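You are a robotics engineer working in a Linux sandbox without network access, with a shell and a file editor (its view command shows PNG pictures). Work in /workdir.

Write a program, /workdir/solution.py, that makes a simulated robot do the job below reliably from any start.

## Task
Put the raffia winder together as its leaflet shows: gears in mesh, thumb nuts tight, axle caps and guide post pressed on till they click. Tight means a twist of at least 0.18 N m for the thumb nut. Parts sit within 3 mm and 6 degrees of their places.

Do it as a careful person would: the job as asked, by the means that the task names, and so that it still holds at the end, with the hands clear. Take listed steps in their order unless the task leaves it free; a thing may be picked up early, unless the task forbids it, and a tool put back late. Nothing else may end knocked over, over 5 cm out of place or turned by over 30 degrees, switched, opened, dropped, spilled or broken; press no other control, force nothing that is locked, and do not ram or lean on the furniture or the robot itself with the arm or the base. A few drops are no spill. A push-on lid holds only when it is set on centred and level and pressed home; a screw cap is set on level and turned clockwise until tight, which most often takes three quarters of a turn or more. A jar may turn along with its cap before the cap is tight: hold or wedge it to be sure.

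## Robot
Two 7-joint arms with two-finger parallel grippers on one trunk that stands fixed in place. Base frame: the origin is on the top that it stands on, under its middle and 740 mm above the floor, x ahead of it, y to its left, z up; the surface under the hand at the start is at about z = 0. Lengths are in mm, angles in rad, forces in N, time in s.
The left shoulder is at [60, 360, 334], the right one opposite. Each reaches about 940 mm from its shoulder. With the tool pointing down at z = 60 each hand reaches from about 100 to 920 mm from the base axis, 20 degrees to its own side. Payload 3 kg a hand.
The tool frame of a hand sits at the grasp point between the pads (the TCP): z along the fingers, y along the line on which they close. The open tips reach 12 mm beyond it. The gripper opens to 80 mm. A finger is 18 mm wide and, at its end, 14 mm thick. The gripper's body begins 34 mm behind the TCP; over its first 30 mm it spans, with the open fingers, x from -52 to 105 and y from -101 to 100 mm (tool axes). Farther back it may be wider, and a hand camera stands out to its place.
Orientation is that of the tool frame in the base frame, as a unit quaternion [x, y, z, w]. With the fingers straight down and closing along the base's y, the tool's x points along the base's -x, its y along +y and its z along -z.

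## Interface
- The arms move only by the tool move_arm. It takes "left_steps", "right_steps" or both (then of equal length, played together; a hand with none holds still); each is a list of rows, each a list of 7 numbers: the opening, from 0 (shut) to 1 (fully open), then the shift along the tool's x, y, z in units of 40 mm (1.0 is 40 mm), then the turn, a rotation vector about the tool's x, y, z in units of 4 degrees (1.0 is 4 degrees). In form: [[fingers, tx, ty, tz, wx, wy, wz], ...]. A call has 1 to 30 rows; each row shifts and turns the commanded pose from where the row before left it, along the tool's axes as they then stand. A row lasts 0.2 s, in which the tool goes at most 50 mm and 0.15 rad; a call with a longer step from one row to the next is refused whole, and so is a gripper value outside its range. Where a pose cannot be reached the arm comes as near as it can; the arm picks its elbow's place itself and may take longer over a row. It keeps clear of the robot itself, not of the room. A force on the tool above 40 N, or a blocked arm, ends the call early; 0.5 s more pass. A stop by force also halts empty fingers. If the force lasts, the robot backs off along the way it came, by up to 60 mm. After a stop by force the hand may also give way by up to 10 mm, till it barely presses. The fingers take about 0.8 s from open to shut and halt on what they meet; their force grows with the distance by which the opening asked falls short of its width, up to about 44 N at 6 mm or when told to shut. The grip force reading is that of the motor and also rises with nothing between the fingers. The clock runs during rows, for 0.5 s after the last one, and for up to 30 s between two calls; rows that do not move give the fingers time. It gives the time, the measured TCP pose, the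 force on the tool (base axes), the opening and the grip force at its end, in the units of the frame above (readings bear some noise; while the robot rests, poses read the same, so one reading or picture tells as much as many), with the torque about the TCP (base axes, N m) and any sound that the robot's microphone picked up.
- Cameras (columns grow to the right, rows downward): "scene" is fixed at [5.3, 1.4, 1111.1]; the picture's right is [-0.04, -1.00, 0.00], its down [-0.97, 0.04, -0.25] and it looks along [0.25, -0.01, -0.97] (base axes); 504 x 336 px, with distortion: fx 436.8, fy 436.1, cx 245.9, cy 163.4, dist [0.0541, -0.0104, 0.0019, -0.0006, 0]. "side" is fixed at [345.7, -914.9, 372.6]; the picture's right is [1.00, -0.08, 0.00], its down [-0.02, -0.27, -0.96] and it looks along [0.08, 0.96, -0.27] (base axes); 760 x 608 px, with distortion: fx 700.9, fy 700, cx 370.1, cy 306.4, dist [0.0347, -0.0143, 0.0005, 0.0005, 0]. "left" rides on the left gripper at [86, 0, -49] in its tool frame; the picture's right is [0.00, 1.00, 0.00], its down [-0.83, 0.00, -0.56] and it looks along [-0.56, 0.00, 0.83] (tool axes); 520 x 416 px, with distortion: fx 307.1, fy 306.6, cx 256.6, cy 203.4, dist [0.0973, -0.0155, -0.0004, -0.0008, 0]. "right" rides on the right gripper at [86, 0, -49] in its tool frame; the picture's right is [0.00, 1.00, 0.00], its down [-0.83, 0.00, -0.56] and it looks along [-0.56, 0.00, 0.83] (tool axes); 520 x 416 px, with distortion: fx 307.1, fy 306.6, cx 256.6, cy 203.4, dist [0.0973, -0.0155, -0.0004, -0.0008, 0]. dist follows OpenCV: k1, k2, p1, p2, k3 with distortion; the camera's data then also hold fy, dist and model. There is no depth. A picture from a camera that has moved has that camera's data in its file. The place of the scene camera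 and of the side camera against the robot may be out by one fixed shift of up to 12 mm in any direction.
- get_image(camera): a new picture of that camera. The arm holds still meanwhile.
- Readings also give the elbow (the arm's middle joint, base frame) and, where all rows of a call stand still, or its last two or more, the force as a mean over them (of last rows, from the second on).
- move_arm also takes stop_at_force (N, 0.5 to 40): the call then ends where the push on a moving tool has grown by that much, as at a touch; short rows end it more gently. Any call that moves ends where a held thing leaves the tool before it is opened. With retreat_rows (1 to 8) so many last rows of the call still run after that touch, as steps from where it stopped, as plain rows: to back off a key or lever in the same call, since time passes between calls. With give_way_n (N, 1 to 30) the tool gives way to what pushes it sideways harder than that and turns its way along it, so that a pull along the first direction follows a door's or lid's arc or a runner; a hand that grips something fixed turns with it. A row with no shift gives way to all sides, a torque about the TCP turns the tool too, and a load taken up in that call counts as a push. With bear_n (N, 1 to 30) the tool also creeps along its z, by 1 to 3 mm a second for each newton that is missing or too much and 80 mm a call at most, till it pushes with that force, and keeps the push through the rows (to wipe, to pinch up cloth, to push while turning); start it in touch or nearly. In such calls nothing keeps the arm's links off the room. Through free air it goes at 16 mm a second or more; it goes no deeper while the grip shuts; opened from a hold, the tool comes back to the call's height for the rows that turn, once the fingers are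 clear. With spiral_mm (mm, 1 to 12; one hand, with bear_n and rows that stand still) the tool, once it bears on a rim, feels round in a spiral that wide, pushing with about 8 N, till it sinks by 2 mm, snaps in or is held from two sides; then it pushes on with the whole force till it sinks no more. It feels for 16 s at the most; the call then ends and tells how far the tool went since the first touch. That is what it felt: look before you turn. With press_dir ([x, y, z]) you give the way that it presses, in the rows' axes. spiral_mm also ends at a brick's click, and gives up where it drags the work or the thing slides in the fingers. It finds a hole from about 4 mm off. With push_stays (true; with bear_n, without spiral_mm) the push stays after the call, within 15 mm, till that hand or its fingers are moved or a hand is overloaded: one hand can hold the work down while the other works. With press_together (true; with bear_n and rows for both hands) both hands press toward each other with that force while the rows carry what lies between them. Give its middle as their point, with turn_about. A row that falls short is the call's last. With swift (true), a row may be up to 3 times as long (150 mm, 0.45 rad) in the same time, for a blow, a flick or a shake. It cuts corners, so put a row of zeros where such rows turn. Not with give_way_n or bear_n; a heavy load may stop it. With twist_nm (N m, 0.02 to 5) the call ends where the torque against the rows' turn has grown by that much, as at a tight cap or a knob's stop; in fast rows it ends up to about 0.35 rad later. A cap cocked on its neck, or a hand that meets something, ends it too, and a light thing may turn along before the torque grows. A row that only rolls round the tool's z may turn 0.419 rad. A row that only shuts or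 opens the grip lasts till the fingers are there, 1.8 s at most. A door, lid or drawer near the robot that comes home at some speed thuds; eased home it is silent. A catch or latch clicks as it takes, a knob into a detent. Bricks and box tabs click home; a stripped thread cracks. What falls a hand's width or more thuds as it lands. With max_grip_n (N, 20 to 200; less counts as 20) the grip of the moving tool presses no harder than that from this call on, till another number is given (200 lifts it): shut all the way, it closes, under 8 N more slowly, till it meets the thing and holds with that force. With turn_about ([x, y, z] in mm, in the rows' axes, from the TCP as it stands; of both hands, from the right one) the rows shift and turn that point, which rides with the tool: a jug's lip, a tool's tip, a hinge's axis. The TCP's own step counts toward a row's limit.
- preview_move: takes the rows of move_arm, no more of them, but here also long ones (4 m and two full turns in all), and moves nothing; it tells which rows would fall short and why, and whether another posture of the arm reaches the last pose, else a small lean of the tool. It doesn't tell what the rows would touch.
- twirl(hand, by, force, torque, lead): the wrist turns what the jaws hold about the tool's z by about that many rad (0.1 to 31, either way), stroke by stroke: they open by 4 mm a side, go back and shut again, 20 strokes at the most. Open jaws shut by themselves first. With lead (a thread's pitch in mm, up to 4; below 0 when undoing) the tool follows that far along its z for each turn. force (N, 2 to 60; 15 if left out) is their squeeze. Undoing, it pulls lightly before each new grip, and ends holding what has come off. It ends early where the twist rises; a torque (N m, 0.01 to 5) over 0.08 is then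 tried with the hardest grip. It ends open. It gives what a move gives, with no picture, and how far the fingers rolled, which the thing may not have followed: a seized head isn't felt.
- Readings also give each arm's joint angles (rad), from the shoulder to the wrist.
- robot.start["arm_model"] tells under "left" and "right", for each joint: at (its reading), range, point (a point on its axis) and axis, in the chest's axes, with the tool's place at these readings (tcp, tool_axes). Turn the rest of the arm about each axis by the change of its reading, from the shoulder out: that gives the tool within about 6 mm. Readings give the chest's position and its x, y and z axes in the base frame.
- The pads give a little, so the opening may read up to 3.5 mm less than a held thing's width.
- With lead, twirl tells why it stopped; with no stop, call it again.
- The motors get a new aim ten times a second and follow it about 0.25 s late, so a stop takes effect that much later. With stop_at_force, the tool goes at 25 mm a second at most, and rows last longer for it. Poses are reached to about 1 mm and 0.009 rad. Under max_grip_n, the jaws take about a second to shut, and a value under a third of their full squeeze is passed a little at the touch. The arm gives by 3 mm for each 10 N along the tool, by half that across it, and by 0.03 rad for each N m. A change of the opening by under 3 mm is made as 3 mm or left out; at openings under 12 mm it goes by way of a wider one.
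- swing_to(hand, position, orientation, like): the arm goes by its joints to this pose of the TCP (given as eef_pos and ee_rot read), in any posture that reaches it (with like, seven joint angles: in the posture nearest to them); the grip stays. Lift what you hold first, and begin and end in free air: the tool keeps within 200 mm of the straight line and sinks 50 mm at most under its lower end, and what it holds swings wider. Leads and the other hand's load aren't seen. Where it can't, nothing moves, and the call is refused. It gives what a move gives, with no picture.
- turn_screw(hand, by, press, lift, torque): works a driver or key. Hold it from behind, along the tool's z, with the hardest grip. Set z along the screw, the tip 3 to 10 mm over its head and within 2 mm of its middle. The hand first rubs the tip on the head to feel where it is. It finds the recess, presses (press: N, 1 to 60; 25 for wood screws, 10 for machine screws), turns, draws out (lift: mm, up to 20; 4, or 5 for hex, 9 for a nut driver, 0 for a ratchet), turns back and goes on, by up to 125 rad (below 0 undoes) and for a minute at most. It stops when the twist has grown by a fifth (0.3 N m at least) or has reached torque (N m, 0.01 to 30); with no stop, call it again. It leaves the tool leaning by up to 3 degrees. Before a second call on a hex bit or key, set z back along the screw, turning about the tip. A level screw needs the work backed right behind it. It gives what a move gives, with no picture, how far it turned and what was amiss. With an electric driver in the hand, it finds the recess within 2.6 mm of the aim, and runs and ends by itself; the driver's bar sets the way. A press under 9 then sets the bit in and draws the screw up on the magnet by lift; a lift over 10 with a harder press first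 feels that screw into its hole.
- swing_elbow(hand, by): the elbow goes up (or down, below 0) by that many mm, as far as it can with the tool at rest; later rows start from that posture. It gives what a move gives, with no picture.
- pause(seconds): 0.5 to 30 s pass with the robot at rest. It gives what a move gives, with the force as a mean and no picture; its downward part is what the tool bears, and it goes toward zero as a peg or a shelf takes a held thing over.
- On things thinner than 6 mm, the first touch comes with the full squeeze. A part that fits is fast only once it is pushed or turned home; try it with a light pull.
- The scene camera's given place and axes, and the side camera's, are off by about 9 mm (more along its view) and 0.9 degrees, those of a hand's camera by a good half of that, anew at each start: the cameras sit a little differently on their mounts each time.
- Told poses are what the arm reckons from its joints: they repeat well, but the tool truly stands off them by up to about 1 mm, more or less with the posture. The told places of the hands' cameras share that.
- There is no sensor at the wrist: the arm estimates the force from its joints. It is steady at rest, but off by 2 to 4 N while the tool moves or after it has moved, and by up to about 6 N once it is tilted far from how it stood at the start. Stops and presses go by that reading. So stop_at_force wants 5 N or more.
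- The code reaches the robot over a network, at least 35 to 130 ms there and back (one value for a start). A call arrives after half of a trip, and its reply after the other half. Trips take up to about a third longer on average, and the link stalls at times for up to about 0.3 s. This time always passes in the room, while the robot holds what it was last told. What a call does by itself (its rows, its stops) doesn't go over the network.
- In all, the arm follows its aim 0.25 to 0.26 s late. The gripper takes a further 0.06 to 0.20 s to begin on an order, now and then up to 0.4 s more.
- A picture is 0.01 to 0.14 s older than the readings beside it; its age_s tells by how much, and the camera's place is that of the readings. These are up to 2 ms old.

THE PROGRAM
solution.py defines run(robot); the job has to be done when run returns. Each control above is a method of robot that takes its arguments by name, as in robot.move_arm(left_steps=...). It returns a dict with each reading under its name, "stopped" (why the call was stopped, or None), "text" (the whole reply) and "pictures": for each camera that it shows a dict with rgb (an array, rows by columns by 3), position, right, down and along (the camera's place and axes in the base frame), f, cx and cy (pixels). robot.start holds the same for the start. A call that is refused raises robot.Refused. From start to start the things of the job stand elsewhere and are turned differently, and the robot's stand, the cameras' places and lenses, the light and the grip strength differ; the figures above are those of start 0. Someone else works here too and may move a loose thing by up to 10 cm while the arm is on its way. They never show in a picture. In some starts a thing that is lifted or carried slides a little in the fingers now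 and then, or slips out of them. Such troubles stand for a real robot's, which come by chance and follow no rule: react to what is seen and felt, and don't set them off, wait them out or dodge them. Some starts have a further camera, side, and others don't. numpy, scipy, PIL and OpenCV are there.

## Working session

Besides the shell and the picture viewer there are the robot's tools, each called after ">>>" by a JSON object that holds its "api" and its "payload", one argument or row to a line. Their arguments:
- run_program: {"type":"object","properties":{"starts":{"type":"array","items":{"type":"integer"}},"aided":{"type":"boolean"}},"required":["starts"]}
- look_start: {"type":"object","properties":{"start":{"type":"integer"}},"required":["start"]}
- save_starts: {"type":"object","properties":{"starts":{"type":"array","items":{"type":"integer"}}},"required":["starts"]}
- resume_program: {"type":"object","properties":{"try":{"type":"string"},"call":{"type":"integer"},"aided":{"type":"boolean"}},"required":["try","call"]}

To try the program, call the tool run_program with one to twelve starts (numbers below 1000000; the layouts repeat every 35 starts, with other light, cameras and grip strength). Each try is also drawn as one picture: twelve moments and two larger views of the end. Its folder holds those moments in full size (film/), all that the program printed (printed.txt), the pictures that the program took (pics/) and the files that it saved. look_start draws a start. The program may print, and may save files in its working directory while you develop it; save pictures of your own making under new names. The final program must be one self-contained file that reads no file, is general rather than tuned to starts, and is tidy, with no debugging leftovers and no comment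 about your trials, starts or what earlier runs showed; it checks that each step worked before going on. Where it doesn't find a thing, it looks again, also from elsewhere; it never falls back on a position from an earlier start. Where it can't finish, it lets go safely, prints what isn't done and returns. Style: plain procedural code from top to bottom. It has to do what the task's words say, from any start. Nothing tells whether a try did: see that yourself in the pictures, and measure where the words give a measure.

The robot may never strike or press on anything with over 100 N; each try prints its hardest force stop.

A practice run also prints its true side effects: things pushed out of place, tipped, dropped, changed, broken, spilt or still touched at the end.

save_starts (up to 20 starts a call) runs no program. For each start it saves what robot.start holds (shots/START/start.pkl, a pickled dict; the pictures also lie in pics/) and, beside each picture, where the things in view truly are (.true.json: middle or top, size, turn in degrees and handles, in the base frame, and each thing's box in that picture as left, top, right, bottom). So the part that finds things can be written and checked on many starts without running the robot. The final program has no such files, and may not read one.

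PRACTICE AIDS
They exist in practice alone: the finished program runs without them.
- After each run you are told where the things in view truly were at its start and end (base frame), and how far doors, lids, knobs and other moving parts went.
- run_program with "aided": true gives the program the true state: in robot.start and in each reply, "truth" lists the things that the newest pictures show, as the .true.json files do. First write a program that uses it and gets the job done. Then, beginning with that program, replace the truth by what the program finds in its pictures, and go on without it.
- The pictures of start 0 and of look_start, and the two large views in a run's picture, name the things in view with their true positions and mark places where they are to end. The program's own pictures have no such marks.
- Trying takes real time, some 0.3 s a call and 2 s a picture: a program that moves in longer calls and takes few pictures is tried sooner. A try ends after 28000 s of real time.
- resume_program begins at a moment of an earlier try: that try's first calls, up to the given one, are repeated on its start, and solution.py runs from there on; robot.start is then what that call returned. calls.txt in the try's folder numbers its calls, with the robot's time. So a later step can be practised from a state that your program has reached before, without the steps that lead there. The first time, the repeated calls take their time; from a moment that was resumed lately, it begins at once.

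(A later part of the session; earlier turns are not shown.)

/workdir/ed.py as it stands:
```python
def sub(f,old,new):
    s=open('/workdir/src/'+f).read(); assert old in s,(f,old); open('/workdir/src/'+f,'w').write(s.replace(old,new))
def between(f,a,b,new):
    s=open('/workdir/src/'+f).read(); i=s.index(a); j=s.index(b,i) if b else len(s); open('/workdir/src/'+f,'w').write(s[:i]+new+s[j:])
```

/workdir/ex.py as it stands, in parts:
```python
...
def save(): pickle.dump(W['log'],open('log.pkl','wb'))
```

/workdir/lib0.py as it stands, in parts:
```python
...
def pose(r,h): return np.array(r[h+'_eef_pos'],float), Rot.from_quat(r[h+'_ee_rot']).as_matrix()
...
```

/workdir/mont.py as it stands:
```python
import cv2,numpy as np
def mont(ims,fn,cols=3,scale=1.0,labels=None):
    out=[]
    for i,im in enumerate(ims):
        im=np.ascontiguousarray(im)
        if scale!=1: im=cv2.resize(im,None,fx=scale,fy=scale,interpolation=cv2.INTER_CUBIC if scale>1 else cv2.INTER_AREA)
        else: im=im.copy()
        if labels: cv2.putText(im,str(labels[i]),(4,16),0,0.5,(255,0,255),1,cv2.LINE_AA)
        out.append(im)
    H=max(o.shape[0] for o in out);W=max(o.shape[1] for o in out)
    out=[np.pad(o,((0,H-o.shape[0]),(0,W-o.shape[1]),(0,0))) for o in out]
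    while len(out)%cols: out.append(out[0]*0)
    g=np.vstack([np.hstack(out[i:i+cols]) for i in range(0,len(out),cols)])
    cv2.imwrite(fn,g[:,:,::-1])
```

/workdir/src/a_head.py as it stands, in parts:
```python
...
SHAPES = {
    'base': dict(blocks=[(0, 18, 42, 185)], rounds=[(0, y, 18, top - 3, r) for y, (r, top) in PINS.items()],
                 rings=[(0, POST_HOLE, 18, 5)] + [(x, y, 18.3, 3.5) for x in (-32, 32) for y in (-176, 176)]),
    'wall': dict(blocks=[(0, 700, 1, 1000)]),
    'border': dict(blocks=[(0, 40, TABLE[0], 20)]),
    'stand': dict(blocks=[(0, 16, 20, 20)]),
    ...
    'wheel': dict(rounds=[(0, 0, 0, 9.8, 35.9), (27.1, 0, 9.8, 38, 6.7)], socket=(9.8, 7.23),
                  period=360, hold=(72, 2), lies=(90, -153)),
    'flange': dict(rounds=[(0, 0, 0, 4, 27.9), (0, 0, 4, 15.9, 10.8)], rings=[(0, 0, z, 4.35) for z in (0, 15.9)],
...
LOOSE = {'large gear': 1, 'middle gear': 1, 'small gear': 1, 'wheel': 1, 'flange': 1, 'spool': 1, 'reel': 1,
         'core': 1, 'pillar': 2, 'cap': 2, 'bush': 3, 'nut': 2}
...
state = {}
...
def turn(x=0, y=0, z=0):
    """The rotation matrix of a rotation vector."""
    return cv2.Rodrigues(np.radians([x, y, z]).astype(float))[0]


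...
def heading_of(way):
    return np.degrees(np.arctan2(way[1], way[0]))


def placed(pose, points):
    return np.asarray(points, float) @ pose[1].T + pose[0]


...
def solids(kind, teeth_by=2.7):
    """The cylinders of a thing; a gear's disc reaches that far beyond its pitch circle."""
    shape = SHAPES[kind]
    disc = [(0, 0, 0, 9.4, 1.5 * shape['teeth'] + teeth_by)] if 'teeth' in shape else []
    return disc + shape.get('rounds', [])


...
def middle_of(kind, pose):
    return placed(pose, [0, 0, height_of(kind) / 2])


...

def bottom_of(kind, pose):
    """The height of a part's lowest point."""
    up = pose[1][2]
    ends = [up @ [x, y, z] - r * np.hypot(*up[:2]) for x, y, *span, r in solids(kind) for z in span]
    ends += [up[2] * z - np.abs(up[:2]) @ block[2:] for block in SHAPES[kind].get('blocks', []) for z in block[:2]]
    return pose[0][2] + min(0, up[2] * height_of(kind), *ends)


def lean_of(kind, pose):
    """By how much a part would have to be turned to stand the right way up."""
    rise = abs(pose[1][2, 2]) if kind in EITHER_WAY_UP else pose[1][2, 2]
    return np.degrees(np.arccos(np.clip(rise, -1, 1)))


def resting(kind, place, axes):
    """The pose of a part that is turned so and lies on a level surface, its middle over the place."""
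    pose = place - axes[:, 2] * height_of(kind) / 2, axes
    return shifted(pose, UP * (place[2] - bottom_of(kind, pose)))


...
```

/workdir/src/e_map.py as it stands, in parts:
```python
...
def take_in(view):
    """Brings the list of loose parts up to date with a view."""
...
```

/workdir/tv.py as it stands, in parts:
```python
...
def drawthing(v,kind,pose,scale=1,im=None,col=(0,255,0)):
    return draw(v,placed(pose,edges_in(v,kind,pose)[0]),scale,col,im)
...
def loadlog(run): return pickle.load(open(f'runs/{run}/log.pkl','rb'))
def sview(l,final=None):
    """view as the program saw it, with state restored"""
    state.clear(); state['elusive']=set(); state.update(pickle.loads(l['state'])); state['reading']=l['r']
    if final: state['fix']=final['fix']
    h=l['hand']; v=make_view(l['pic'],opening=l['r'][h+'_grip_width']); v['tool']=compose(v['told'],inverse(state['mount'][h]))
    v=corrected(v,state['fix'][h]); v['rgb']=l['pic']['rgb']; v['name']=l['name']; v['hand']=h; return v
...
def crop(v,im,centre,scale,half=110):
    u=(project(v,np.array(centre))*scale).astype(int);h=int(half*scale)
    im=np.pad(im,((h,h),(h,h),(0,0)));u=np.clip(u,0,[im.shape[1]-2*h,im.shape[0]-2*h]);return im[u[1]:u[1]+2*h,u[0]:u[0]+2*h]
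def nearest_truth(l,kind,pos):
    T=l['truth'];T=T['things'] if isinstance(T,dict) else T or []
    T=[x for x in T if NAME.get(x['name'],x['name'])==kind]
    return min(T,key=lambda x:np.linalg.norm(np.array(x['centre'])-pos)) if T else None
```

```bash
cd /workdir; cat src/g_steps.py; cat dev.py; cat extra.py
```

```text
# ------------------------------------------------------------------------------ fitting the parts

def job_for(place, height, yaws=range(0, 360, 15), along=None, **more):
    """Where a part is to sit: on the pin at this place of the base, its underside at this height."""
    top = PINS[place][1] if place in PINS else 18
    seats = [compose(state['kit']['right'], upright([0, along or place, height], yaw)) for yaw in yaws]
    return dict(seats=seats, tip=top, entry=top, lowest=top - PALM_ROOM, slack=3, tilts=(0, 12, 25)) | more


def seat_for(hand, seat):
    """A seat as the given hand finds it."""
    return compose(state['kit'][hand], compose(inverse(state['kit']['right']), seat))


def has_sagged(hand):
    """Whether the held part has slid so far that the fingers are on a thinner piece of it."""
    return grip_width(hand) < state['load'][hand]['width'] - 6


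def bring_over(hand, job):
    """Takes the held part to just above its pin and measures part and base there; gives the seat, or None."""
    load = state['load'][hand]
    for _, seat in seat_options(hand, load, job, cloud_of(all_things()), {})[:5]:
        seat = seat_for(hand, seat)
        if not has_sagged(hand) and travel(hand, hover(seat, load['grip'], job)):
            view = look(hand)
            check_grip(hand, view)
            held = dict(kind=load['kind'], pose=compose(view['tool'], load['grip']))
            kit, _ = fit_pose([view], 'base', state['kit'][hand], np.array([0.5, 0.5, 0.2, 0, 0, 0.1]),
                              state['fitted'] + state['loose'] + [held])
            return compose(kit, compose(inverse(state['kit'][hand]), seat))
    return None


def underside(hand):
    return placed(tool_pose(hand), state['load'][hand]['grip'][0])[2]


def lower(hand, seat, job):
    """Feels the held part down its pin, circling on the tip and turning on teeth or a square.

    Tells whether to let go: the part is down, or it is on the pin and can be neither steered nor lifted off.
    """
    grip, twists, spirals = state['load'][hand]['grip'], list(job.get('twists', ())), [2.5, 4]
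    above = compose(shifted(seat, UP * (job['entry'] + 4 - seat[0][2])), inverse(grip))
    move(hand, [hover(seat, grip, job)], step=12)
    if not move(hand, [above], step=5, rest=1, stop_at_force=14)['stopped']:
        settle(hand, above)
    depth = tool_at(seat, grip, job['lowest'] + 1.5)[0][2]
    while tool_pose(hand)[0][2] > depth + job['slack']:
        tool = tool_pose(hand)
        move(hand, [shifted(tool, UP * (depth - 1.5 - tool[0][2]))], step=3, stop_at_force=14)
        part = compose(tool_pose(hand), grip)
        threaded = part[0][2] < job['entry'] - 4
        if tool_pose(hand)[0][2] < depth + job['slack'] or threaded and has_sagged(hand):
            break
        if threaded and twists:
            lifted = [shifted(part, 3 * UP), (part[0] + 3 * UP, turn(z=twists.pop(0)) @ seat[1])]
            move(hand, [compose(pose, inverse(grip)) for pose in lifted], step=12, rest=1)
        elif spirals:
            move(hand, [], rest=2, bear_n=9, spiral_mm=spirals.pop(0), press_dir=(-UP @ tool[1]).tolist())
        else:
            clear = shifted(tool_pose(hand), UP * (job['tip'] + 25 - underside(hand)))
            return bool(move(hand, [clear], step=5, stop_at_force=25)['stopped'])
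    return True


def rolls(opening, *angles):
    """Rows that only roll the tool; positive angles are clockwise from above."""
    return [[opening / 80, 0, 0, 0, 0, 0, angle / 4] for angle in angles]


def screw(hand, seat):
    """Spins a thumb nut down with a light grip, then turns it with a firm one; tells whether it has got tight.

    It is tight when the twist ends two strokes running.
    """
    end = seat[0] + UP * (TIPS - 2), turn(z=-48) @ tool_pose(hand)[1]
    spin = 3 * (rolls(34, 0, -24, -24, -24, -24) + rolls(22.5, 0, 24, 24, 24, 24))
    regrip = rolls(34, 0, -24, -24, 0, 0, 6, 6, 0) + rolls(0, 0, 0, 0)
    state['opening'][hand], jams = 34, 0

    def play(rows, **options):
        stopped = str(call('move_arm', **{hand + '_steps': rows}, **options)['stopped'] or '')
        empty = grip_width(hand) < 15
        if stopped or options:
            set_opening(hand, 34)
            move(hand, [end])
        return 'empty' if empty else 'tight' if 'torque' in stopped else 'jammed' if stopped else 'free'

    if move(hand, [end], stop_at_force=20)['stopped']:
        return False
    for spins in (8, 1, 1, 1, 1, 1, 1, 2, 2):
        results = [play(spin) for _ in range(spins)]
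        for _ in range(2):
            results += [play(regrip), play(rolls(0, *[3] * 8), twist_nm=TIGHT)]
        jams += results.count('jammed')
        if results.count('tight') == 2 or 'empty' in results or jams > 2:
            break
    return results.count('tight') == 2


def press(hand):
    """Presses the held cap or post on, the second time harder, until it clicks."""
    for force in (22, 34):
        if not state['clicked']:
            move(hand, [shifted(tool_pose(hand), -20 * UP)], step=2, stop_at_force=force)
            move(hand, [], rest=2)


def push_home(hand, top):
    """Presses on the top of a cap or the post with the shut fingertips until it clicks."""
    cloud, now = cloud_of(all_things()), tool_pose(hand)[1]
    above = min(((top + UP * (TIPS + 20), tool_axes(yaw)) for yaw in range(0, 360, 15)), key=lambda pose: (
        pose_cost(hand, shifted(pose, -24 * UP), 0, cloud) + np.linalg.norm(turn_vector(now.T @ pose[1])) / 90))
    state['loose'].append(dict(kind='cap', pose=upright(top - height_of('cap') * UP)))
    arrived = travel(hand, above, 0)
    state['loose'].pop()
    for _ in range(2):
        if arrived and not state['clicked']:
            move(hand, [shifted(above, -42 * UP)], step=4, stop_at_force=39)
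            move(hand, [above], step=10, rest=1)
    move(hand, [shifted(tool_pose(hand), 25 * UP)], step=20)
    set_opening(hand, 40)


def on_pin(view, kind, seat, rises):
    """The pose, so far above its seat, at which a view best shows a part on its pin, and its outline's match."""
    period = SHAPES[kind].get('period', 0)
    yaws = np.arange(0, period, 45 / SHAPES[kind].get('teeth', 6)) if period and kind in LOOSE else [0]
    pose, _ = search_pose([view], kind, seat, mesh([0], [0], rises), yaws, all_things())
    return fit_pose([view], kind, pose, np.array([0.4, 0.4, 0.5, 0, 0, 4 * bool(period)]), all_things())


def on_seat(view, kind, seat):
    """The pose of a part that a view shows on its seat rather than higher up its pin, or None."""
    pose, match = on_pin(view, kind, seat, range(-2, 3))
    higher, higher_match = on_pin(view, kind, seat, range(6, 19))
    return pose if match > 0.25 and (match > higher_match - 0.1 or higher[0][2] < seat[0][2] + 4) else None


def stuck_on_pin(view, kind, seat):
    """Whether a view shows a part that has stayed above its seat; if so, it is listed as one to be picked up."""
    pose, _ = on_pin(view, kind, seat, range(5, 30))
    stuck = score_of(view, kind, pose, all_things()) > DOUBTFUL
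    if stuck:
        state['loose'].append(dict(kind=kind, pose=pose, score=1, eye=view['camera'][0]))
        state['to find'].discard(kind)
    return stuck


def confirm(hand, kind, seat):
    """Looks whether a part sits on its seat, if need be also from elsewhere, and lists it as fitted if so."""
    views = []
    for side in (None, 0, -80):
        view = look(hand) if side is None else view_of(seat[0], 220, side, (0, -12, 12, 28))
        views += [view] * bool(view)
        pose = view and on_seat(view, kind, seat)
        if pose:
            state['fitted'].append(dict(kind=kind, pose=pose))
            return True
    if not any(stuck_on_pin(view, kind, seat) for view in views):
        note_fall(kind, seat[0])
    return False


def put_back(hand):
    """Leaves whatever a hand holds on the nearest free place of the table."""
    load = state['load'][hand]
    if load:
        part = dict(kind=load['kind'], pose=compose(tool_pose(hand), load['grip']))
        set_down(hand, best_spots(part, hand, load, part['pose'][0], lambda left: 0)[1])


def deliver(hand, job):
    """Takes the held part down its pin and lets go; gives where it is, or None if it has had to be put back."""
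    for _ in range(2):
        seat = bring_over(hand, job)
        if seat and lower(hand, seat, job):
            if state['load'][hand]['kind'] in PRESSED:
                press(hand)
            return upright(seat[0], yaw_of(let_go(hand)['pose'][1]))
    put_back(hand)
    return None


def caught_by_pin(hand, load, job):
    """The seat of a part that has been lost near its pin and has dropped down it, or None."""
    kind, seat, opening = load['kind'], seat_for(hand, job['seats'][0]), min(load['width'] + 8, 80)
    away = np.linalg.norm((compose(tool_pose(hand), load['grip'])[0] - seat[0])[:2])
    if away < 8:
        set_opening(hand, opening)
        rise(hand, job['tip'])
    elif away > 120 or not any(travel(hand, hover(option, load['grip'], job), opening)
                               for _, option in seat_options(hand, load, job, cloud_of(all_things()), {})[:5]):
        return None
    view = look(hand)
    pose = on_seat(view, kind, seat)
    if pose and score_of(view, kind, pose, all_things()) > DOUBTFUL - 0.1:
        state['to find'].discard(kind)
        return seat
    stuck_on_pin(view, kind, seat)
    return None


def install(kind, job):
    """One attempt to take a part from the table to its seat; tells whether it sits there."""
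    hand = fetch(kind, job)
    state['clicked'], load, seat = False, state['load'][hand], None
    with contextlib.suppress(Slip):
        seat = deliver(hand, job)
    if not seat and kind in state['to find']:
        seat = caught_by_pin(hand, load, job)
    if not seat:
        return False
    tight = kind != 'nut' or screw(hand, seat)
    rise(hand, max(job['tip'], seat[0][2] + height_of(kind)))
    seat = shifted(seat, -UP * job.get('sinks', 0))
    if kind in PRESSED and not state['clicked']:
        push_home(hand, seat[0] + UP * height_of(kind))
    if not confirm(hand, kind, seat):
        return False
    if not tight or kind in PRESSED and not state['clicked']:
        raise Trouble(f'the {kind} does not ' + ('click' if tight else 'get tight'))
    return True


def fit(kind, job):
    """Fits a part, beginning anew if it jams or is lost on the way."""
    for _ in range(8):
        with contextlib.suppress(Slip):
            if install(kind, job):
                return
    raise Trouble(f'the {kind} does not get to its seat')


def yaw_on_base(kind):
    part = next(part for part in state['fitted'] if part['kind'] == kind)
    return yaw_of(state['kit']['right'][1].T @ part['pose'][1])


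def meshing_yaws(kind, neighbour):
    """The yaws at which a gear's gaps take the teeth of the gear before it."""
    own, other = (360 / SHAPES[gear]['teeth'] for gear in (kind, neighbour))
    phase = (yaw_on_base(neighbour) + 90) / other
    return 90 + (0.5 - phase + np.arange(SHAPES[kind]['teeth'])) * own


def job_of(kind, place):
    if kind in ('bush', 'spool'):
        return job_for(place, 18)
    if kind == 'small gear':
        return job_for(place, 28, [90, -90])
    if kind == 'middle gear':
        return job_for(place, 28, meshing_yaws(kind, 'small gear'), twists=(2.5, -2.5, 5, -5, 7.5, -7.5, 10, -10))
    if kind == 'large gear':
        yaws = [yaw for yaw in meshing_yaws(kind, 'middle gear') if abs(wrap(yaw, 90)) <= 9]
        return job_for(place, 28, yaws, twists=(2, -2, 4, -4, 6, -6, 8, -8))
    if kind == 'pillar':
        return job_for(place, 18, entry=52.5)
    if kind == 'guard':
        return job_for(place, 46, [0], along=-53, entry=52.5, lowest=0)
    if kind == 'nut':
        return job_for(place, 58, tilts=(0,), swing=(-48, 48), slack=1.6, sinks=6)
    if kind == 'wheel':
        return job_for(place, 53.7, [-90 + wrap(yaw_on_base('large gear'), 90)], twists=(2, -2, 4, -4, 6, -6))
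    if kind == 'reel':
        return job_for(place, 53.5, entry=126, twists=(12, 24, 36, 48, 60, 72, 84))
    if kind == 'core':
        return job_for(place, 59, entry=106)
    if kind == 'flange':
        return job_for(place, 107)
    if kind == 'cap':
        return job_for(place, PINS[place][1] - 8, tilts=(0,), lowest=0, sinks=4.5)
    return job_for(place, 4, tilts=(0,), entry=13, sinks=4)


STEPS = [('bush', TALL_AXLE), ('bush', SHORT_AXLE), ('bush', MEDIUM_AXLE), ('small gear', TALL_AXLE),
         ('middle gear', SHORT_AXLE), ('large gear', MEDIUM_AXLE), ('pillar', NEAR_STUD), ('pillar', FAR_STUD),
         ('guard', TALL_AXLE), ('nut', FAR_STUD), ('nut', NEAR_STUD), ('wheel', MEDIUM_AXLE), ('reel', TALL_AXLE),
         ('core', TALL_AXLE), ('flange', TALL_AXLE), ('cap', TALL_AXLE), ('cap', MEDIUM_AXLE), ('spool', WOODEN_PIN),
         ('post', POST_HOLE)]


def begin(robot):
    state.clear()
    state.update({'robot': robot, 'reading': robot.start, 'fitted': [], 'last seen': {}, 'no good': [], 'mount': {},
                  'fix': dict.fromkeys(HANDS, np.zeros(6)), 'opening': dict.fromkeys(HANDS, 80), 'clicked': False,
                  'load': dict.fromkeys(HANDS), 'parked': dict.fromkeys(HANDS, False), 'fallen': set(),
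                  'to find': set(), 'elusive': set(), 'touches': 0})
    for hand in HANDS:
        state['mount'][hand] = compose(inverse(tool_pose(hand)), make_view(robot.start['pictures'][hand])['told'])


def run(robot):
    begin(robot)
    try:
        survey()
        for kind, place in STEPS:
            fit(kind, job_of(kind, place))
        print('The winder is put together.')
    except (Trouble, robot.Refused) as trouble:
        print(f'Stopped: {trouble}. Not fitted:', ', '.join(kind for kind, _ in STEPS[len(state['fitted']):]))
    for hand, action in itertools.product(HANDS, (put_back, park)):
        try:
            action(hand)
        except (Trouble, robot.Refused) as trouble:
            print(f'While clearing the {hand} hand: {trouble}.')


# DEV ONLY
import pickle, base64, traceback, time
np.set_printoptions(suppress=True, precision=1, linewidth=200)
DEV = dict(n=0, log=[], tag='', cpu=0)
NAME={'brass bush':'bush','hand wheel':'wheel','card core':'core','top flange':'flange','small raffia spool':'spool','thumb nut':'nut','gear guard':'guard'}
def say(*a):
    with open('dev.txt', 'a') as f: print(f'[{DEV["n"]}]', *a, file=f)
def _wrap(name, after=None, before=None):
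    f = globals().get(name)
    if f is None: return
    def g(*a, **k):
        pre = before(*a, **k) if before else None
        r = f(*a, **k)
        if after: after(r, pre, *a, **k)
        return r
    globals()[name] = g
def _truth(kind, near):
    T = DEV.get('truth') or []
    T = T['things'] if isinstance(T, dict) else T
    L = [x for x in T if NAME.get(x['name'], x['name']) == kind]
    if not L: return None
    x = min(L, key=lambda x: np.linalg.norm(np.array(x['centre']) - near))
    return x
def _err(kind, pose):
    x = _truth(kind, pose[0])
    if x is None: return ''
    c = placed(pose, [0, 0, height_of(kind) / 2])
    s = f'err {c - np.array(x["centre"])} tilt {x["tilt"]}'
    if 'period' in SHAPES[kind]:
        s += f' yawerr {wrap(yaw_of(pose[1]) - x["yaw"] - (11.25 if kind == "middle gear" else 90 if kind == "guard" else 0), 360 / SHAPES[kind].get("teeth", 2 if kind=="guard" else 4)):.1f}'
    return s
def _call(r, pre, control, **k):
    DEV['n'] += 1
    if control == 'get_image':
        DEV['truth'] = r.get('truth')
        DEV['log'].append(dict(name=f'{DEV["n"]} {DEV["tag"]}', hand=k['camera'], pic=r['pictures'][k['camera']], truth=r.get('truth'),
                               r={a: b for a, b in state['reading'].items() if a != 'pictures'},
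                               state=pickle.dumps({a: b for a, b in state.items() if a not in ('robot', 'reading')})))
    elif control == 'preview_move':
        if 'every row' not in r['text']: say('PREVIEW', r['text'][:160].replace('\n', ' '))
    else:
        extra = [l for l in r['text'].split('\n') if not l.startswith(('left_', 'right_', 't:', 'chest', 'left joints', 'right joints', 'stop', 'truth', 'head pan'))]
        h = k.get('hand') or ('left' if 'left_steps' in k else 'right')
        if r['stopped'] or extra or DEV.get('verbose'):
            say(' ', control[:5], h[0], tool_pose(h)[0], 'F', np.array(r[h + '_force']), 'Mz', r[h + '_moment'][2], 'w', r[h + '_grip_width'], '|', (r['stopped'] or '')[11:95], '|', ' '.join(extra)[:300])
        if abs(r[h + '_joint angles'][2]) > 0.9 and abs(DEV.get('q3' + h, 0)) <= 0.9: say('ELBOW', h, np.array(r[h + '_joint angles']), r[h + '_elbow'])
        DEV['q3' + h] = r[h + '_joint angles'][2]
def _d(h, t):
    c = to_polar(h, t); return f'{h[0]}{c[1]:.0f} y{c[3]:.0f} t{c[4]:.0f} ro{c[5]:.0f}'
_wrap('call', _call)
_wrap('pick_up', lambda r, pre, part, hand, tool: say('pick', part['kind'], part['pose'][0], _d(hand, tool), 'score', round(part['score'], 2), r, *(['LEAN', round(lean_of(part['kind'], part['pose']))] if lean_of(part['kind'], part['pose']) > 3 else []), 'w', grip_width(hand), _err(part['kind'], part['pose'])))
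def _cg(r, pre, hand, view):
    load = state['load'][hand]
    if not load: return
    say('grip', np.round(r, 2), 'moved', load['grip'][0] - pre[0], turn_vector(load['grip'][1] @ pre[1].T), _err(load['kind'], compose(view['tool'], load['grip'])))
_wrap('check_grip', _cg, lambda hand, view: state['load'][hand]['grip'])
_wrap('bring_over', lambda r, pre, hand, job: say('over', _d(hand, tool_pose(hand)), *(('seat', r[0], 'shift', (r[0] - job['seats'][0][0])) if r else ('NONE',))))
_wrap('lower', lambda r, pre, hand, seat, job: say('lowered', r, round(underside(hand), 1), 'off', (placed(tool_pose(hand), state['load'][hand]['grip'][0]) - seat[0])[:2]))
def _conf(r, pre, hand, kind, seat):
    say('confirm', r, 'seat yaw', round(yaw_of(seat[1]), 1))
_wrap('on_pin', lambda r, pre, view, kind, seat, rises: say('on pin', r[0][0] - seat[0], 'yaw', round(yaw_of(r[0][1]), 1), 'match', round(r[1], 2), _err(kind, r[0])))
_wrap('confirm', _conf)
_wrap('set_down', lambda r, pre, hand, job: say('set down', r, tool_pose(hand)[0], _d(hand, tool_pose(hand))))
for _n in ('post', 'guard'): _wrap('find_' + _n, lambda r, pre, views, *a, kind=_n: say('find', kind, len(views), local(state['kit']['right'], middle_of(kind, r[0])), half_length(kind, r[0]), round(r[1], 2), round(lean_of(kind, r[0])), _err(kind, r[0])))
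_wrap('shove', lambda r, pre, part: say('shove', r, part['kind']))
_wrap('stuck_on_pin', lambda r, *a: say('stuck', r))
_wrap('caught_by_pin', lambda r, *a: say('caught', bool(r)))
_wrap('search_for', lambda r, pre, kinds: len(kinds) == 1 and say('found', [(p['pose'][0].round().tolist(), round(lean_of(p['kind'], p['pose'])), round(float(p['score']), 2), _err(p['kind'], p['pose'])) for p in loose(kinds[0])]), lambda kinds: say('search', [k for k in kinds if missing(k) > 0], [(p['kind'], round(p['score'], 2)) for p in state['loose'] if p['score'] < SURE]))
_wrap('calibrate_hand', lambda r, pre, hand, kit: say('calib', hand, r[0], r[1][0], round(yaw_of(r[1][1]), 2), len(r[2])))
_wrap('survey', lambda r, pre: say('survey', 'leaflet', [local(state['kit']['right'], f['pose'][0]) for f in state['fixed'] if f['kind'] == 'leaflet'], ' '.join(f'{p["kind"]}:{p["score"]:.2f}' for p in state['loose'])))
def _save(i):
    pickle.dump(dict({a: b for a, b in state.items() if a not in ('robot', 'reading')}, n=DEV['n'], i=i), open(f'state_{i}.pkl', 'wb'))
def _fit_before(kind, *a):
    i = len(state['fitted']); _save(i); DEV['tag'] = kind
    say('=====', i, kind, 't', state['reading']['t'])
    if i >= UNTIL: raise KeyboardInterrupt
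_wrap('fit', None, _fit_before)
_run = run
def run(robot):
    global survey, STEPS
    if RESUME:
        saved = pickle.loads(base64.b64decode(RESUME))
        DEV['n'] = saved.pop('n'); STEPS = STEPS[saved.pop('i'):]
        survey = lambda: state.update({'fallen': set(), 'to find': set(), 'elusive': set(), **saved})
        def _begin(robot): state.update(robot=robot, reading=robot.start, clicked=False)
        globals()['begin'] = _begin
    try:
        _run(robot)
    except KeyboardInterrupt:
        pass
    except Exception:
        print(traceback.format_exc()[-1500:])
    finally:
        say('end t', state['reading']['t'], 'cpu', round(time.process_time()))
        pickle.dump(DEV['log'], open('log.pkl', 'wb'))

# DEV: lets parts go in mid-carry
DROPS = dict.fromkeys(('small gear', 'middle gear', 'large gear', 'wheel', 'reel', 'core', 'flange', 'spool'), 1)
_travel = travel
def travel(hand, goal, opening=None):
    load = state['load'][hand]
    key = load and (load['kind'], len(state['fitted']))
    if load and DROPS.get(load['kind']) and load['standing'] and key not in DEV.setdefault('dropped', []):
        DEV['dropped'].append(key)
        DROPS[load['kind']] -= 1
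        rng = np.random.default_rng(int(abs(state['kit']['left'][0][0]) * 1000) + len(state['fitted']))
        cloud = cloud_of(all_things())
        poses = next(routes(hand, tool_pose(hand), goal, grip_width(hand), cloud, load), None)
        if poses:
            k = int(rng.uniform(0.1, 0.95) * len(poses))
            if k: move(hand, poses[:k])
            here = tool_pose(hand); polar = to_polar(hand, here); tilt = 0
            for tilt in polar[4] + rng.uniform(-25, 35, 4) * rng.integers(2):
                pose = from_polar(hand, [*polar[:4], tilt, 0])
                if strain(hand, pose) < 5 and gaps(hand, pose, 60, cloud, 10, load).min() > 10:
                    move(hand, [pose]); break
            say('DROP', load['kind'], tool_pose(hand)[0], 'kit', local(state['kit'][hand], tool_pose(hand)[0]), round(tilt))
            set_opening(hand, min(load['width'] + 14, 80)); set_opening(hand, 0)
    return _travel(hand, goal, opening)
```

```bash
cd /workdir; ls -la runs/048_start195 runs/048_start199 runs/048_start197 runs/048_start200 runs/048_start202 runs/048_start203 | grep -E "log.pkl|runs|dev.txt"; grep -n "wheel" runs/048_start195/dev.txt | head -40
```

```text
runs/048_start195:
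-rw-r--r--   1 agent agent    20644 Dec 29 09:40 dev.txt
-rw-r--r--   1 agent agent 91014690 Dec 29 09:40 log.pkl
runs/048_start197:
-rw-r--r--   1 agent agent     51629 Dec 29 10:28 dev.txt
-rw-r--r--   1 agent agent 365696293 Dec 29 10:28 log.pkl
runs/048_start199:
-rw-r--r--   1 agent agent     26794 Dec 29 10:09 dev.txt
-rw-r--r--   1 agent agent 260698265 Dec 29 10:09 log.pkl
runs/048_start200:
-rw-r--r--   1 agent agent     4853 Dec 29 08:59 dev.txt
-rw-r--r--   1 agent agent 72576475 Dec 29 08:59 log.pkl
runs/048_start202:
-rw-r--r--   1 agent agent     4780 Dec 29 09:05 dev.txt
-rw-r--r--   1 agent agent 98297977 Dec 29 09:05 log.pkl
runs/048_start203:
-rw-r--r--   1 agent agent     11871 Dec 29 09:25 dev.txt
-rw-r--r--   1 agent agent 163683940 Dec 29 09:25 log.pkl
4:[54] survey leaflet [array([172.,  -1.,   0.])] guard:1.00 post:1.00 wheel:0.77 flange:0.80 core:0.85 middle gear:0.68 spool:0.74 bush:0.86 nut:0.81 reel:0.64 bush:0.85 large gear:0.54 pillar:0.82 bush:0.83 cap:0.83 cap:0.82 pillar:0.76 nut:0.71 small gear:0.50
126:[340] ===== 11 wheel t 809.8
127:[346] pick wheel [ 375.8 -478.5   -0. ] r338 y111 t0 ro0 score 0.77 True w 69.9 err [-0.2  0.5 -1. ] tilt 0 yawerr -0.3
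128:[348] DROP wheel [ 386.  -129.9  131.3] kit [  1.1 -95.1 131.3] 25
134:[353] search ['wheel'] []
139:[364] pick wheel [ 274.4 -146.7   33.8] l548 y37 t-15 ro0 score 0.64 False LEAN 153 w 79.8 err [5.  4.6 8.9] tilt 151 yawerr -11.1
140:[364] search ['wheel'] []
148:[399] pick wheel [ 266.1 -134.9   33.6] l540 y-45 t12 ro0 score 0.54 False LEAN 153 w 80.0 err [7.9 4.4 8.7] tilt 151 yawerr -44.9
151:[403] pick wheel [ 266.1 -134.9   33.6] l539 y-177 t-15 ro-0 score 0.54 False LEAN 153 w 80.0 err [7.9 4.4 8.7] tilt 151 yawerr -44.9
152:[403] search ['wheel'] []
155:[423] pick wheel [ 266.8 -134.2   33.6] l540 y-45 t12 ro0 score 0.52 False LEAN 153 w 80.0 err [7.7 4.7 8.7] tilt 151 yawerr 38.4
157:[427] pick wheel [ 266.8 -134.2   33.6] l539 y-183 t-15 ro0 score 0.52 False LEAN 153 w 80.0 err [7.7 4.7 8.7] tilt 151 yawerr 38.4
158:[427] search ['wheel'] []
160:[446] pick wheel [ 265.8 -135.5   33.6] l541 y-45 t12 ro0 score 0.49 False LEAN 153 w 80.0 err [8.4 4.2 8.7] tilt 151 yawerr -38.5
161:[446] search [] [('wheel', np.float64(0.49))]
163:[461] pick wheel [ 266.6 -134.3   33.5] l540 y-45 t12 ro0 score 0.54 False LEAN 153 w 80.0 err [7.7 4.7 8.5] tilt 151 yawerr 40.2
166:[465] pick wheel [ 266.6 -134.3   33.5] l539 y-181 t-15 ro-0 score 0.54 False LEAN 153 w 80.0 err [7.7 4.7 8.5] tilt 151 yawerr 40.2
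167:[465] search ['wheel'] []
170:[485] pick wheel [ 267.1 -134.1   33.6] l540 y-45 t12 ro0 score 0.54 False LEAN 153 w 80.0 err [8.  4.8 8.7] tilt 151 yawerr 38.4
172:[489] pick wheel [ 267.1 -134.1   33.6] l539 y-183 t-15 ro0 score 0.54 False LEAN 153 w 80.0 err [8.  4.8 8.7] tilt 151 yawerr 38.4
173:[489] search ['wheel'] []
176:[509] pick wheel [ 267.7 -134.    33.7] l541 y-45 t12 ro0 score 0.58 False LEAN 153 w 80.0 err [7.9 4.6 8.8] tilt 151 yawerr 33.8
178:[513] pick wheel [ 267.7 -134.    33.7] l540 y-188 t-28 ro0 score 0.58 False LEAN 153 w 80.0 err [7.9 4.6 8.8] tilt 151 yawerr 33.8
179:[513] search ['wheel'] []
181:[532] pick wheel [ 267.5 -134.1   33.7] l541 y-45 t12 ro0 score 0.6 False LEAN 153 w 80.0 err [7.9 4.6 8.8] tilt 151 yawerr 35.1
184:[536] pick wheel [ 267.5 -134.1   33.7] l540 y-187 t-28 ro0 score 0.6 False LEAN 153 w 80.0 err [7.9 4.6 8.8] tilt 151 yawerr 35.1
185:[536] search ['wheel'] []
187:[555] pick wheel [ 267.7 -134.3   33.6] l541 y-45 t12 ro0 score 0.6 False LEAN 153 w 80.0 err [8.  4.4 8.7] tilt 151 yawerr 34.6
190:[559] pick wheel [ 267.7 -134.3   33.6] l540 y-187 t-28 ro0 score 0.6 False LEAN 153 w 80.0 err [8.  4.4 8.7] tilt 151 yawerr 34.6
191:[559] search ['wheel'] []
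194:[579] pick wheel [ 265.7 -134.7   33.6] l540 y-45 t12 ro0 score 0.54 False LEAN 153 w 80.0 err [7.7 4.7 8.6] tilt 151 yawerr -43.9
197:[583] pick wheel [ 265.7 -134.7   33.6] l539 y-176 t-15 ro0 score 0.54 False LEAN 153 w 80.0 err [7.7 4.7 8.6] tilt 151 yawerr -43.9
198:[583] search ['wheel'] []
201:[603] pick wheel [ 266.  -134.8   33.6] l540 y-45 t12 ro0 score 0.55 False LEAN 153 w 80.0 err [7.9 4.5 8.7] tilt 151 yawerr -44.2
204:[607] pick wheel [ 266.  -134.8   33.6] l539 y-176 t-15 ro0 score 0.55 False LEAN 153 w 80.0 err [7.9 4.5 8.7] tilt 151 yawerr -44.2
205:[607] search ['wheel'] []
208:[627] pick wheel [ 267.3 -133.9   33.6] l540 y-45 t12 ro-0 score 0.55 False LEAN 153 w 80.0 err [7.8 4.9 8.7] tilt 151 yawerr 35.8
210:[631] pick wheel [ 267.3 -133.9   33.6] l540 y-186 t-28 ro-0 score 0.55 False LEAN 153 w 80.0 err [7.8 4.9 8.7] tilt 151 yawerr 35.8
211:[631] search ['wheel'] []
213:[650] pick wheel [ 267.3 -134.1   33.6] l540 y-45 t12 ro0 score 0.57 False LEAN 153 w 80.0 err [8.1 4.7 8.7] tilt 151 yawerr 37.5
```

```bash
cd /workdir; export OMP_NUM_THREADS=1 OPENBLAS_NUM_THREADS=1 PYTHONPATH=.:$PYTHONPATH; cat > t.py <<'E'
from tv import *
L=loadlog('048_start195')
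for i,l in enumerate(L):
    n=int(l['name'].split()[0])
    if 350<n<430: print(i,l['name'],l['hand'],nearest_truth(l,'wheel',np.zeros(3)))
ims=[]
for i,l in enumerate(L):
    n=int(l['name'].split()[0])
    if 350<n<430:
        v=sview(l)
        t=nearest_truth(l,'wheel',np.zeros(3))
        if not t: continue
        P=[p for p in state['loose'] if p['kind']=='wheel']
        im=cv2.resize(v['rgb'],None,fx=2,fy=2,interpolation=cv2.INTER_CUBIC)
        if P: im=drawthing(v,'wheel',P[0]['pose'],2,im)
        ims.append(crop(v,im,t['centre'],2,90))
print(len(ims))
ims=ims[:12]
while len(ims)%4: ims.append(ims[0]*0)
from PIL import Image
Image.fromarray(np.vstack([np.hstack(ims[i:i+4]) for i in range(0,len(ims),4)])).save('v/a.png')
E
python t.py
```

```text
60 353 wheel right {'name': 'hand wheel', 'centre': [262.0, -147.0, 8.0], 'size': [72.0, 72.0, 40.0], 'yaw': -109.0, 'tilt': 151, 'foot_top_z': [-30.0, 46.0]}
61 356 wheel right {'name': 'hand wheel', 'centre': [262.0, -147.0, 8.0], 'size': [72.0, 72.0, 40.0], 'yaw': -109.0, 'tilt': 151, 'foot_top_z': [-30.0, 46.0]}
62 364 wheel left {'name': 'hand wheel', 'centre': [262.0, -147.0, 8.0], 'size': [72.0, 72.0, 40.0], 'yaw': -109.0, 'tilt': 151, 'foot_top_z': [-30.0, 46.0]}
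63 371 wheel right {'name': 'hand wheel', 'centre': [262.0, -147.0, 8.0], 'size': [72.0, 72.0, 40.0], 'yaw': -109.0, 'tilt': 151, 'foot_top_z': [-30.0, 46.0]}
64 374 wheel right {'name': 'hand wheel', 'centre': [262.0, -147.0, 8.0], 'size': [72.0, 72.0, 40.0], 'yaw': -109.0, 'tilt': 151, 'foot_top_z': [-30.0, 46.0]}
65 377 wheel right {'name': 'hand wheel', 'centre': [262.0, -147.0, 8.0], 'size': [72.0, 72.0, 40.0], 'yaw': -109.0, 'tilt': 151, 'foot_top_z': [-30.0, 46.0]}
66 380 wheel right {'name': 'hand wheel', 'centre': [262.0, -147.0, 8.0], 'size': [72.0, 72.0, 40.0], 'yaw': -109.0, 'tilt': 151, 'foot_top_z': [-30.0, 46.0]}
67 386 wheel left {'name': 'hand wheel', 'centre': [262.0, -147.0, 8.0], 'size': [72.0, 72.0, 40.0], 'yaw': -109.0, 'tilt': 151, 'foot_top_z': [-30.0, 46.0]}
68 392 wheel left {'name': 'hand wheel', 'centre': [262.0, -147.0, 8.0], 'size': [72.0, 72.0, 40.0], 'yaw': -109.0, 'tilt': 151, 'foot_top_z': [-30.0, 46.0]}
69 399 wheel left {'name': 'hand wheel', 'centre': [262.0, -147.0, 8.0], 'size': [72.0, 72.0, 40.0], 'yaw': -109.0, 'tilt': 151, 'foot_top_z': [-30.0, 46.0]}
70 403 wheel left {'name': 'hand wheel', 'centre': [262.0, -147.0, 8.0], 'size': [72.0, 72.0, 40.0], 'yaw': -109.0, 'tilt': 151, 'foot_top_z': [-30.0, 46.0]}
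71 409 wheel right {'name': 'hand wheel', 'centre': [262.0, -147.0, 8.0], 'size': [72.0, 72.0, 40.0], 'yaw': -109.0, 'tilt': 151, 'foot_top_z': [-30.0, 46.0]}
72 412 wheel right {'name': 'hand wheel', 'centre': [262.0, -147.0, 8.0], 'size': [72.0, 72.0, 40.0], 'yaw': -109.0, 'tilt': 151, 'foot_top_z': [-30.0, 46.0]}
73 415 wheel right {'name': 'hand wheel', 'centre': [262.0, -147.0, 8.0], 'size': [72.0, 72.0, 40.0], 'yaw': -109.0, 'tilt': 151, 'foot_top_z': [-30.0, 46.0]}
74 423 wheel left {'name': 'hand wheel', 'centre': [262.0, -147.0, 8.0], 'size': [72.0, 72.0, 40.0], 'yaw': -109.0, 'tilt': 151, 'foot_top_z': [-30.0, 46.0]}
75 427 wheel left {'name': 'hand wheel', 'centre': [262.0, -147.0, 8.0], 'size': [72.0, 72.0, 40.0], 'yaw': -109.0, 'tilt': 151, 'foot_top_z': [-30.0, 46.0]}
16
```

View /workdir/v/a.png

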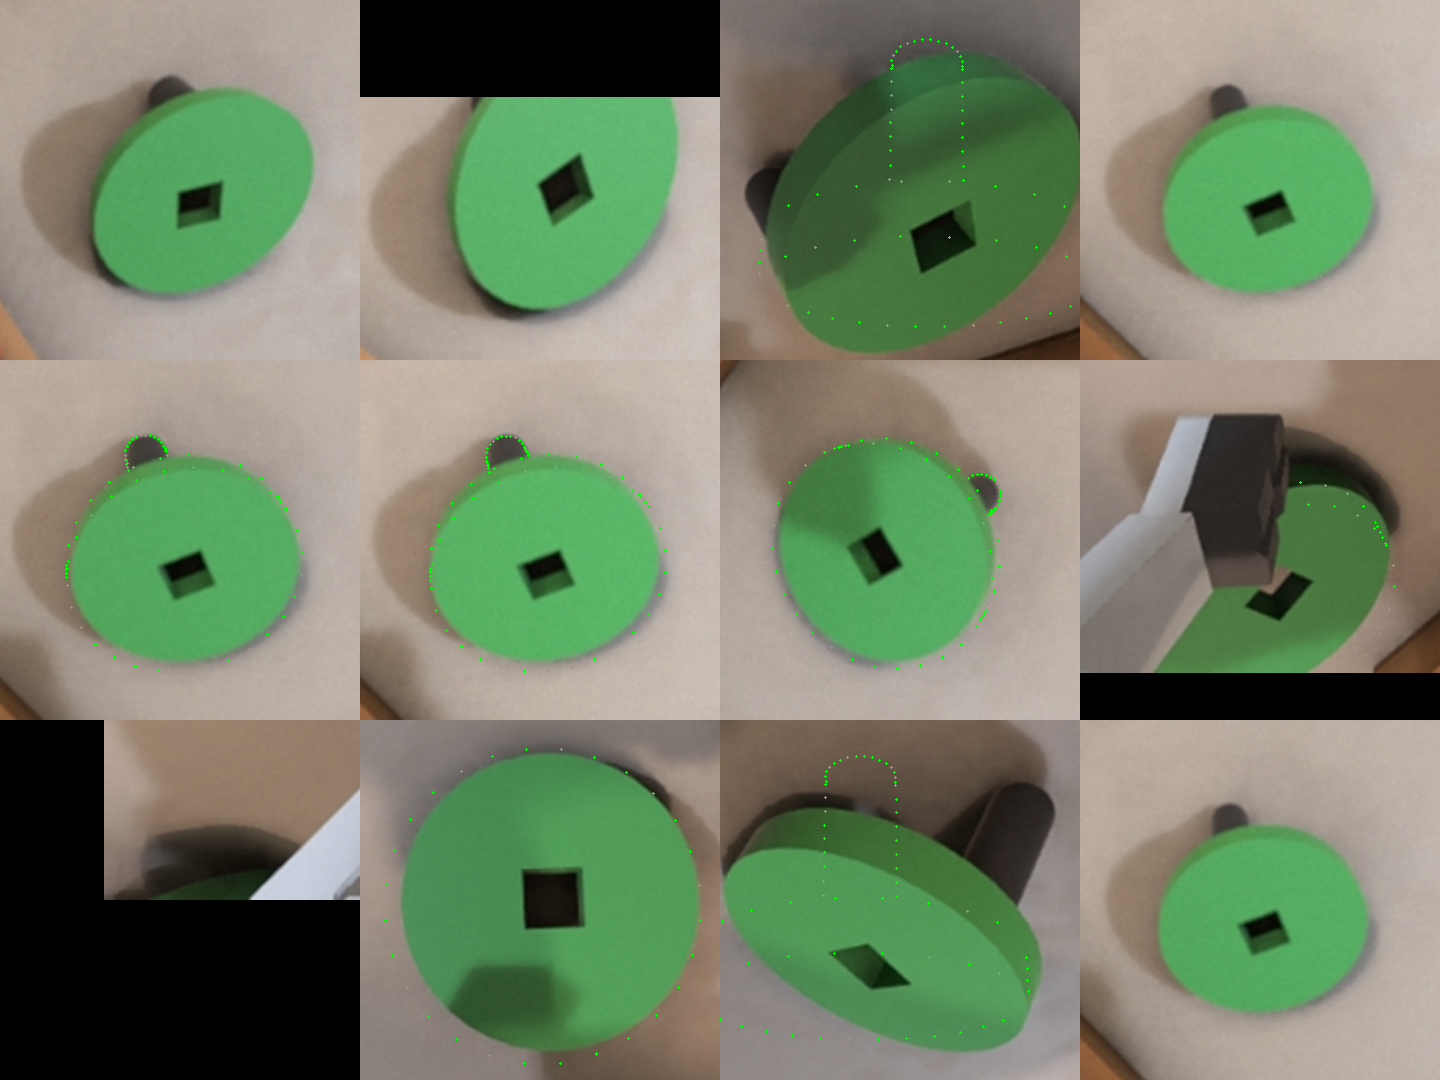

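```bash
cd /workdir; export OMP_NUM_THREADS=1 OPENBLAS_NUM_THREADS=1 PYTHONPATH=.:$PYTHONPATH; cp -r src bak_048; cat > t2.py <<'E'
from ed import *
between('a_head.py','def bottom_of(','def lean_of(','''def bottom_of(kind, pose):
    """The height of a part's lowest point."""
    shape, up = SHAPES[kind], pose[1][2]
    circles = [(x, y, z, r) for x, y, *span, r in solids(kind) for z in span] + shape.get('rings', [])
    ends = [up @ [x, y, z] - r * np.hypot(*up[:2]) for x, y, z, r in circles + shape.get('sideways', [])]
    ends += [up[2] * z - np.abs(up[:2]) @ block[2:] for block in shape.get('blocks', []) for z in block[:2]]
    return pose[0][2] + min(0, *ends)


''')
sub('a_head.py','lies=(90, -153)','lies=(90, -151)')
E
python - <<'E'
from tv import *
import pickle
pickle.dump({(k,t):middle_of(k,resting(k,np.zeros(3),turn(y=t)))[2] for k in LOOSE for t in SHAPES[k]['lies']},open('/tmp/old.pkl','wb'))
E
python t2.py
cat > t.py <<'E'
from tv import *
old=pickle.load(open('/tmp/old.pkl','rb'))
for k in LOOSE:
    for t in SHAPES[k]['lies']: print(k,t,round(old.get((k,t),0),1),round(middle_of(k,resting(k,np.zeros(3),turn(y=t)))[2],1),end=' | ')
print()
L=loadlog('048_start195')
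ims=[]
for i,l in enumerate(L):
    n=int(l['name'].split()[0])
    if 350<n<430:
        v=sview(l)
        t=nearest_truth(l,'wheel',np.zeros(3))
        if not t: continue
        take_in(v)
        P=[p for p in state['loose'] if p['kind']=='wheel']
        im=cv2.resize(v['rgb'],None,fx=2,fy=2,interpolation=cv2.INTER_CUBIC)
        if P: im=drawthing(v,'wheel',P[0]['pose'],2,im,(255,0,0)); print(n,round(P[0]['score'],2),round(lean_of('wheel',P[0]['pose'])),placed(P[0]['pose'],[0,0,20])-t['centre'],round(heading_of(P[0]['pose'][1][:,2])))
        ims.append(crop(v,im,t['centre'],2,90))
ims=ims[:12]
while len(ims)%4: ims.append(ims[0]*0)
from PIL import Image
Image.fromarray(np.vstack([np.hstack(ims[i:i+4]) for i in range(0,len(ims),4)])).save('v/a.png')
E
python t.py
```

```text
large gear 90 32.7 32.7 | large gear 131 17.8 17.8 | large gear 180 19.8 19.8 | middle gear 90 26.7 26.7 | middle gear 180 8.4 8.4 | small gear 109 13.3 13.3 | wheel 90 35.9 35.9 | wheel -151 0 9.4 | flange 90 27.9 27.9 | flange 180 8.0 8.0 | spool 90 25.5 25.5 | reel 107 20.4 20.4 | reel 180 26.2 26.2 | core 90 17.8 17.8 | pillar 90 8.9 8.9 | cap 90 9.1 9.1 | cap 150 9.9 10.5 | cap 180 9.5 9.5 | bush 90 9.3 9.3 | nut 90 12.6 12.6 | nut 180 6.8 6.8 | 
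353 0.62 151 [-2.64  7.53  0.53] 177
356 0.53 151 [ 3.28 10.49  0.49] 128
364 0.49 151 [ 1.05 -0.17  0.41] -122
371 0.54 151 [ 1.91 -0.2   0.4 ] -114
374 0.55 151 [ 2.04 -0.13  0.39] -114
377 0.41 151 [1.62 1.46 9.22] -113
380 0.42 151 [ 3.59 -0.4   9.13] -118
386 0.53 153 [1.74 1.66 7.87] -112
392 0.53 153 [1.74 1.66 7.87] -112
399 0.51 151 [8.94 4.49 9.1 ] -65
403 0.41 151 [ 3.35 -2.8   0.54] -119
409 0.49 151 [ 2.02 -0.45  0.4 ] -113
412 0.4 151 [1.76 1.6  9.22] -113
415 0.48 151 [3.48 0.05 9.08] -117
423 0.46 151 [8.73 4.68 9.11] -66
```

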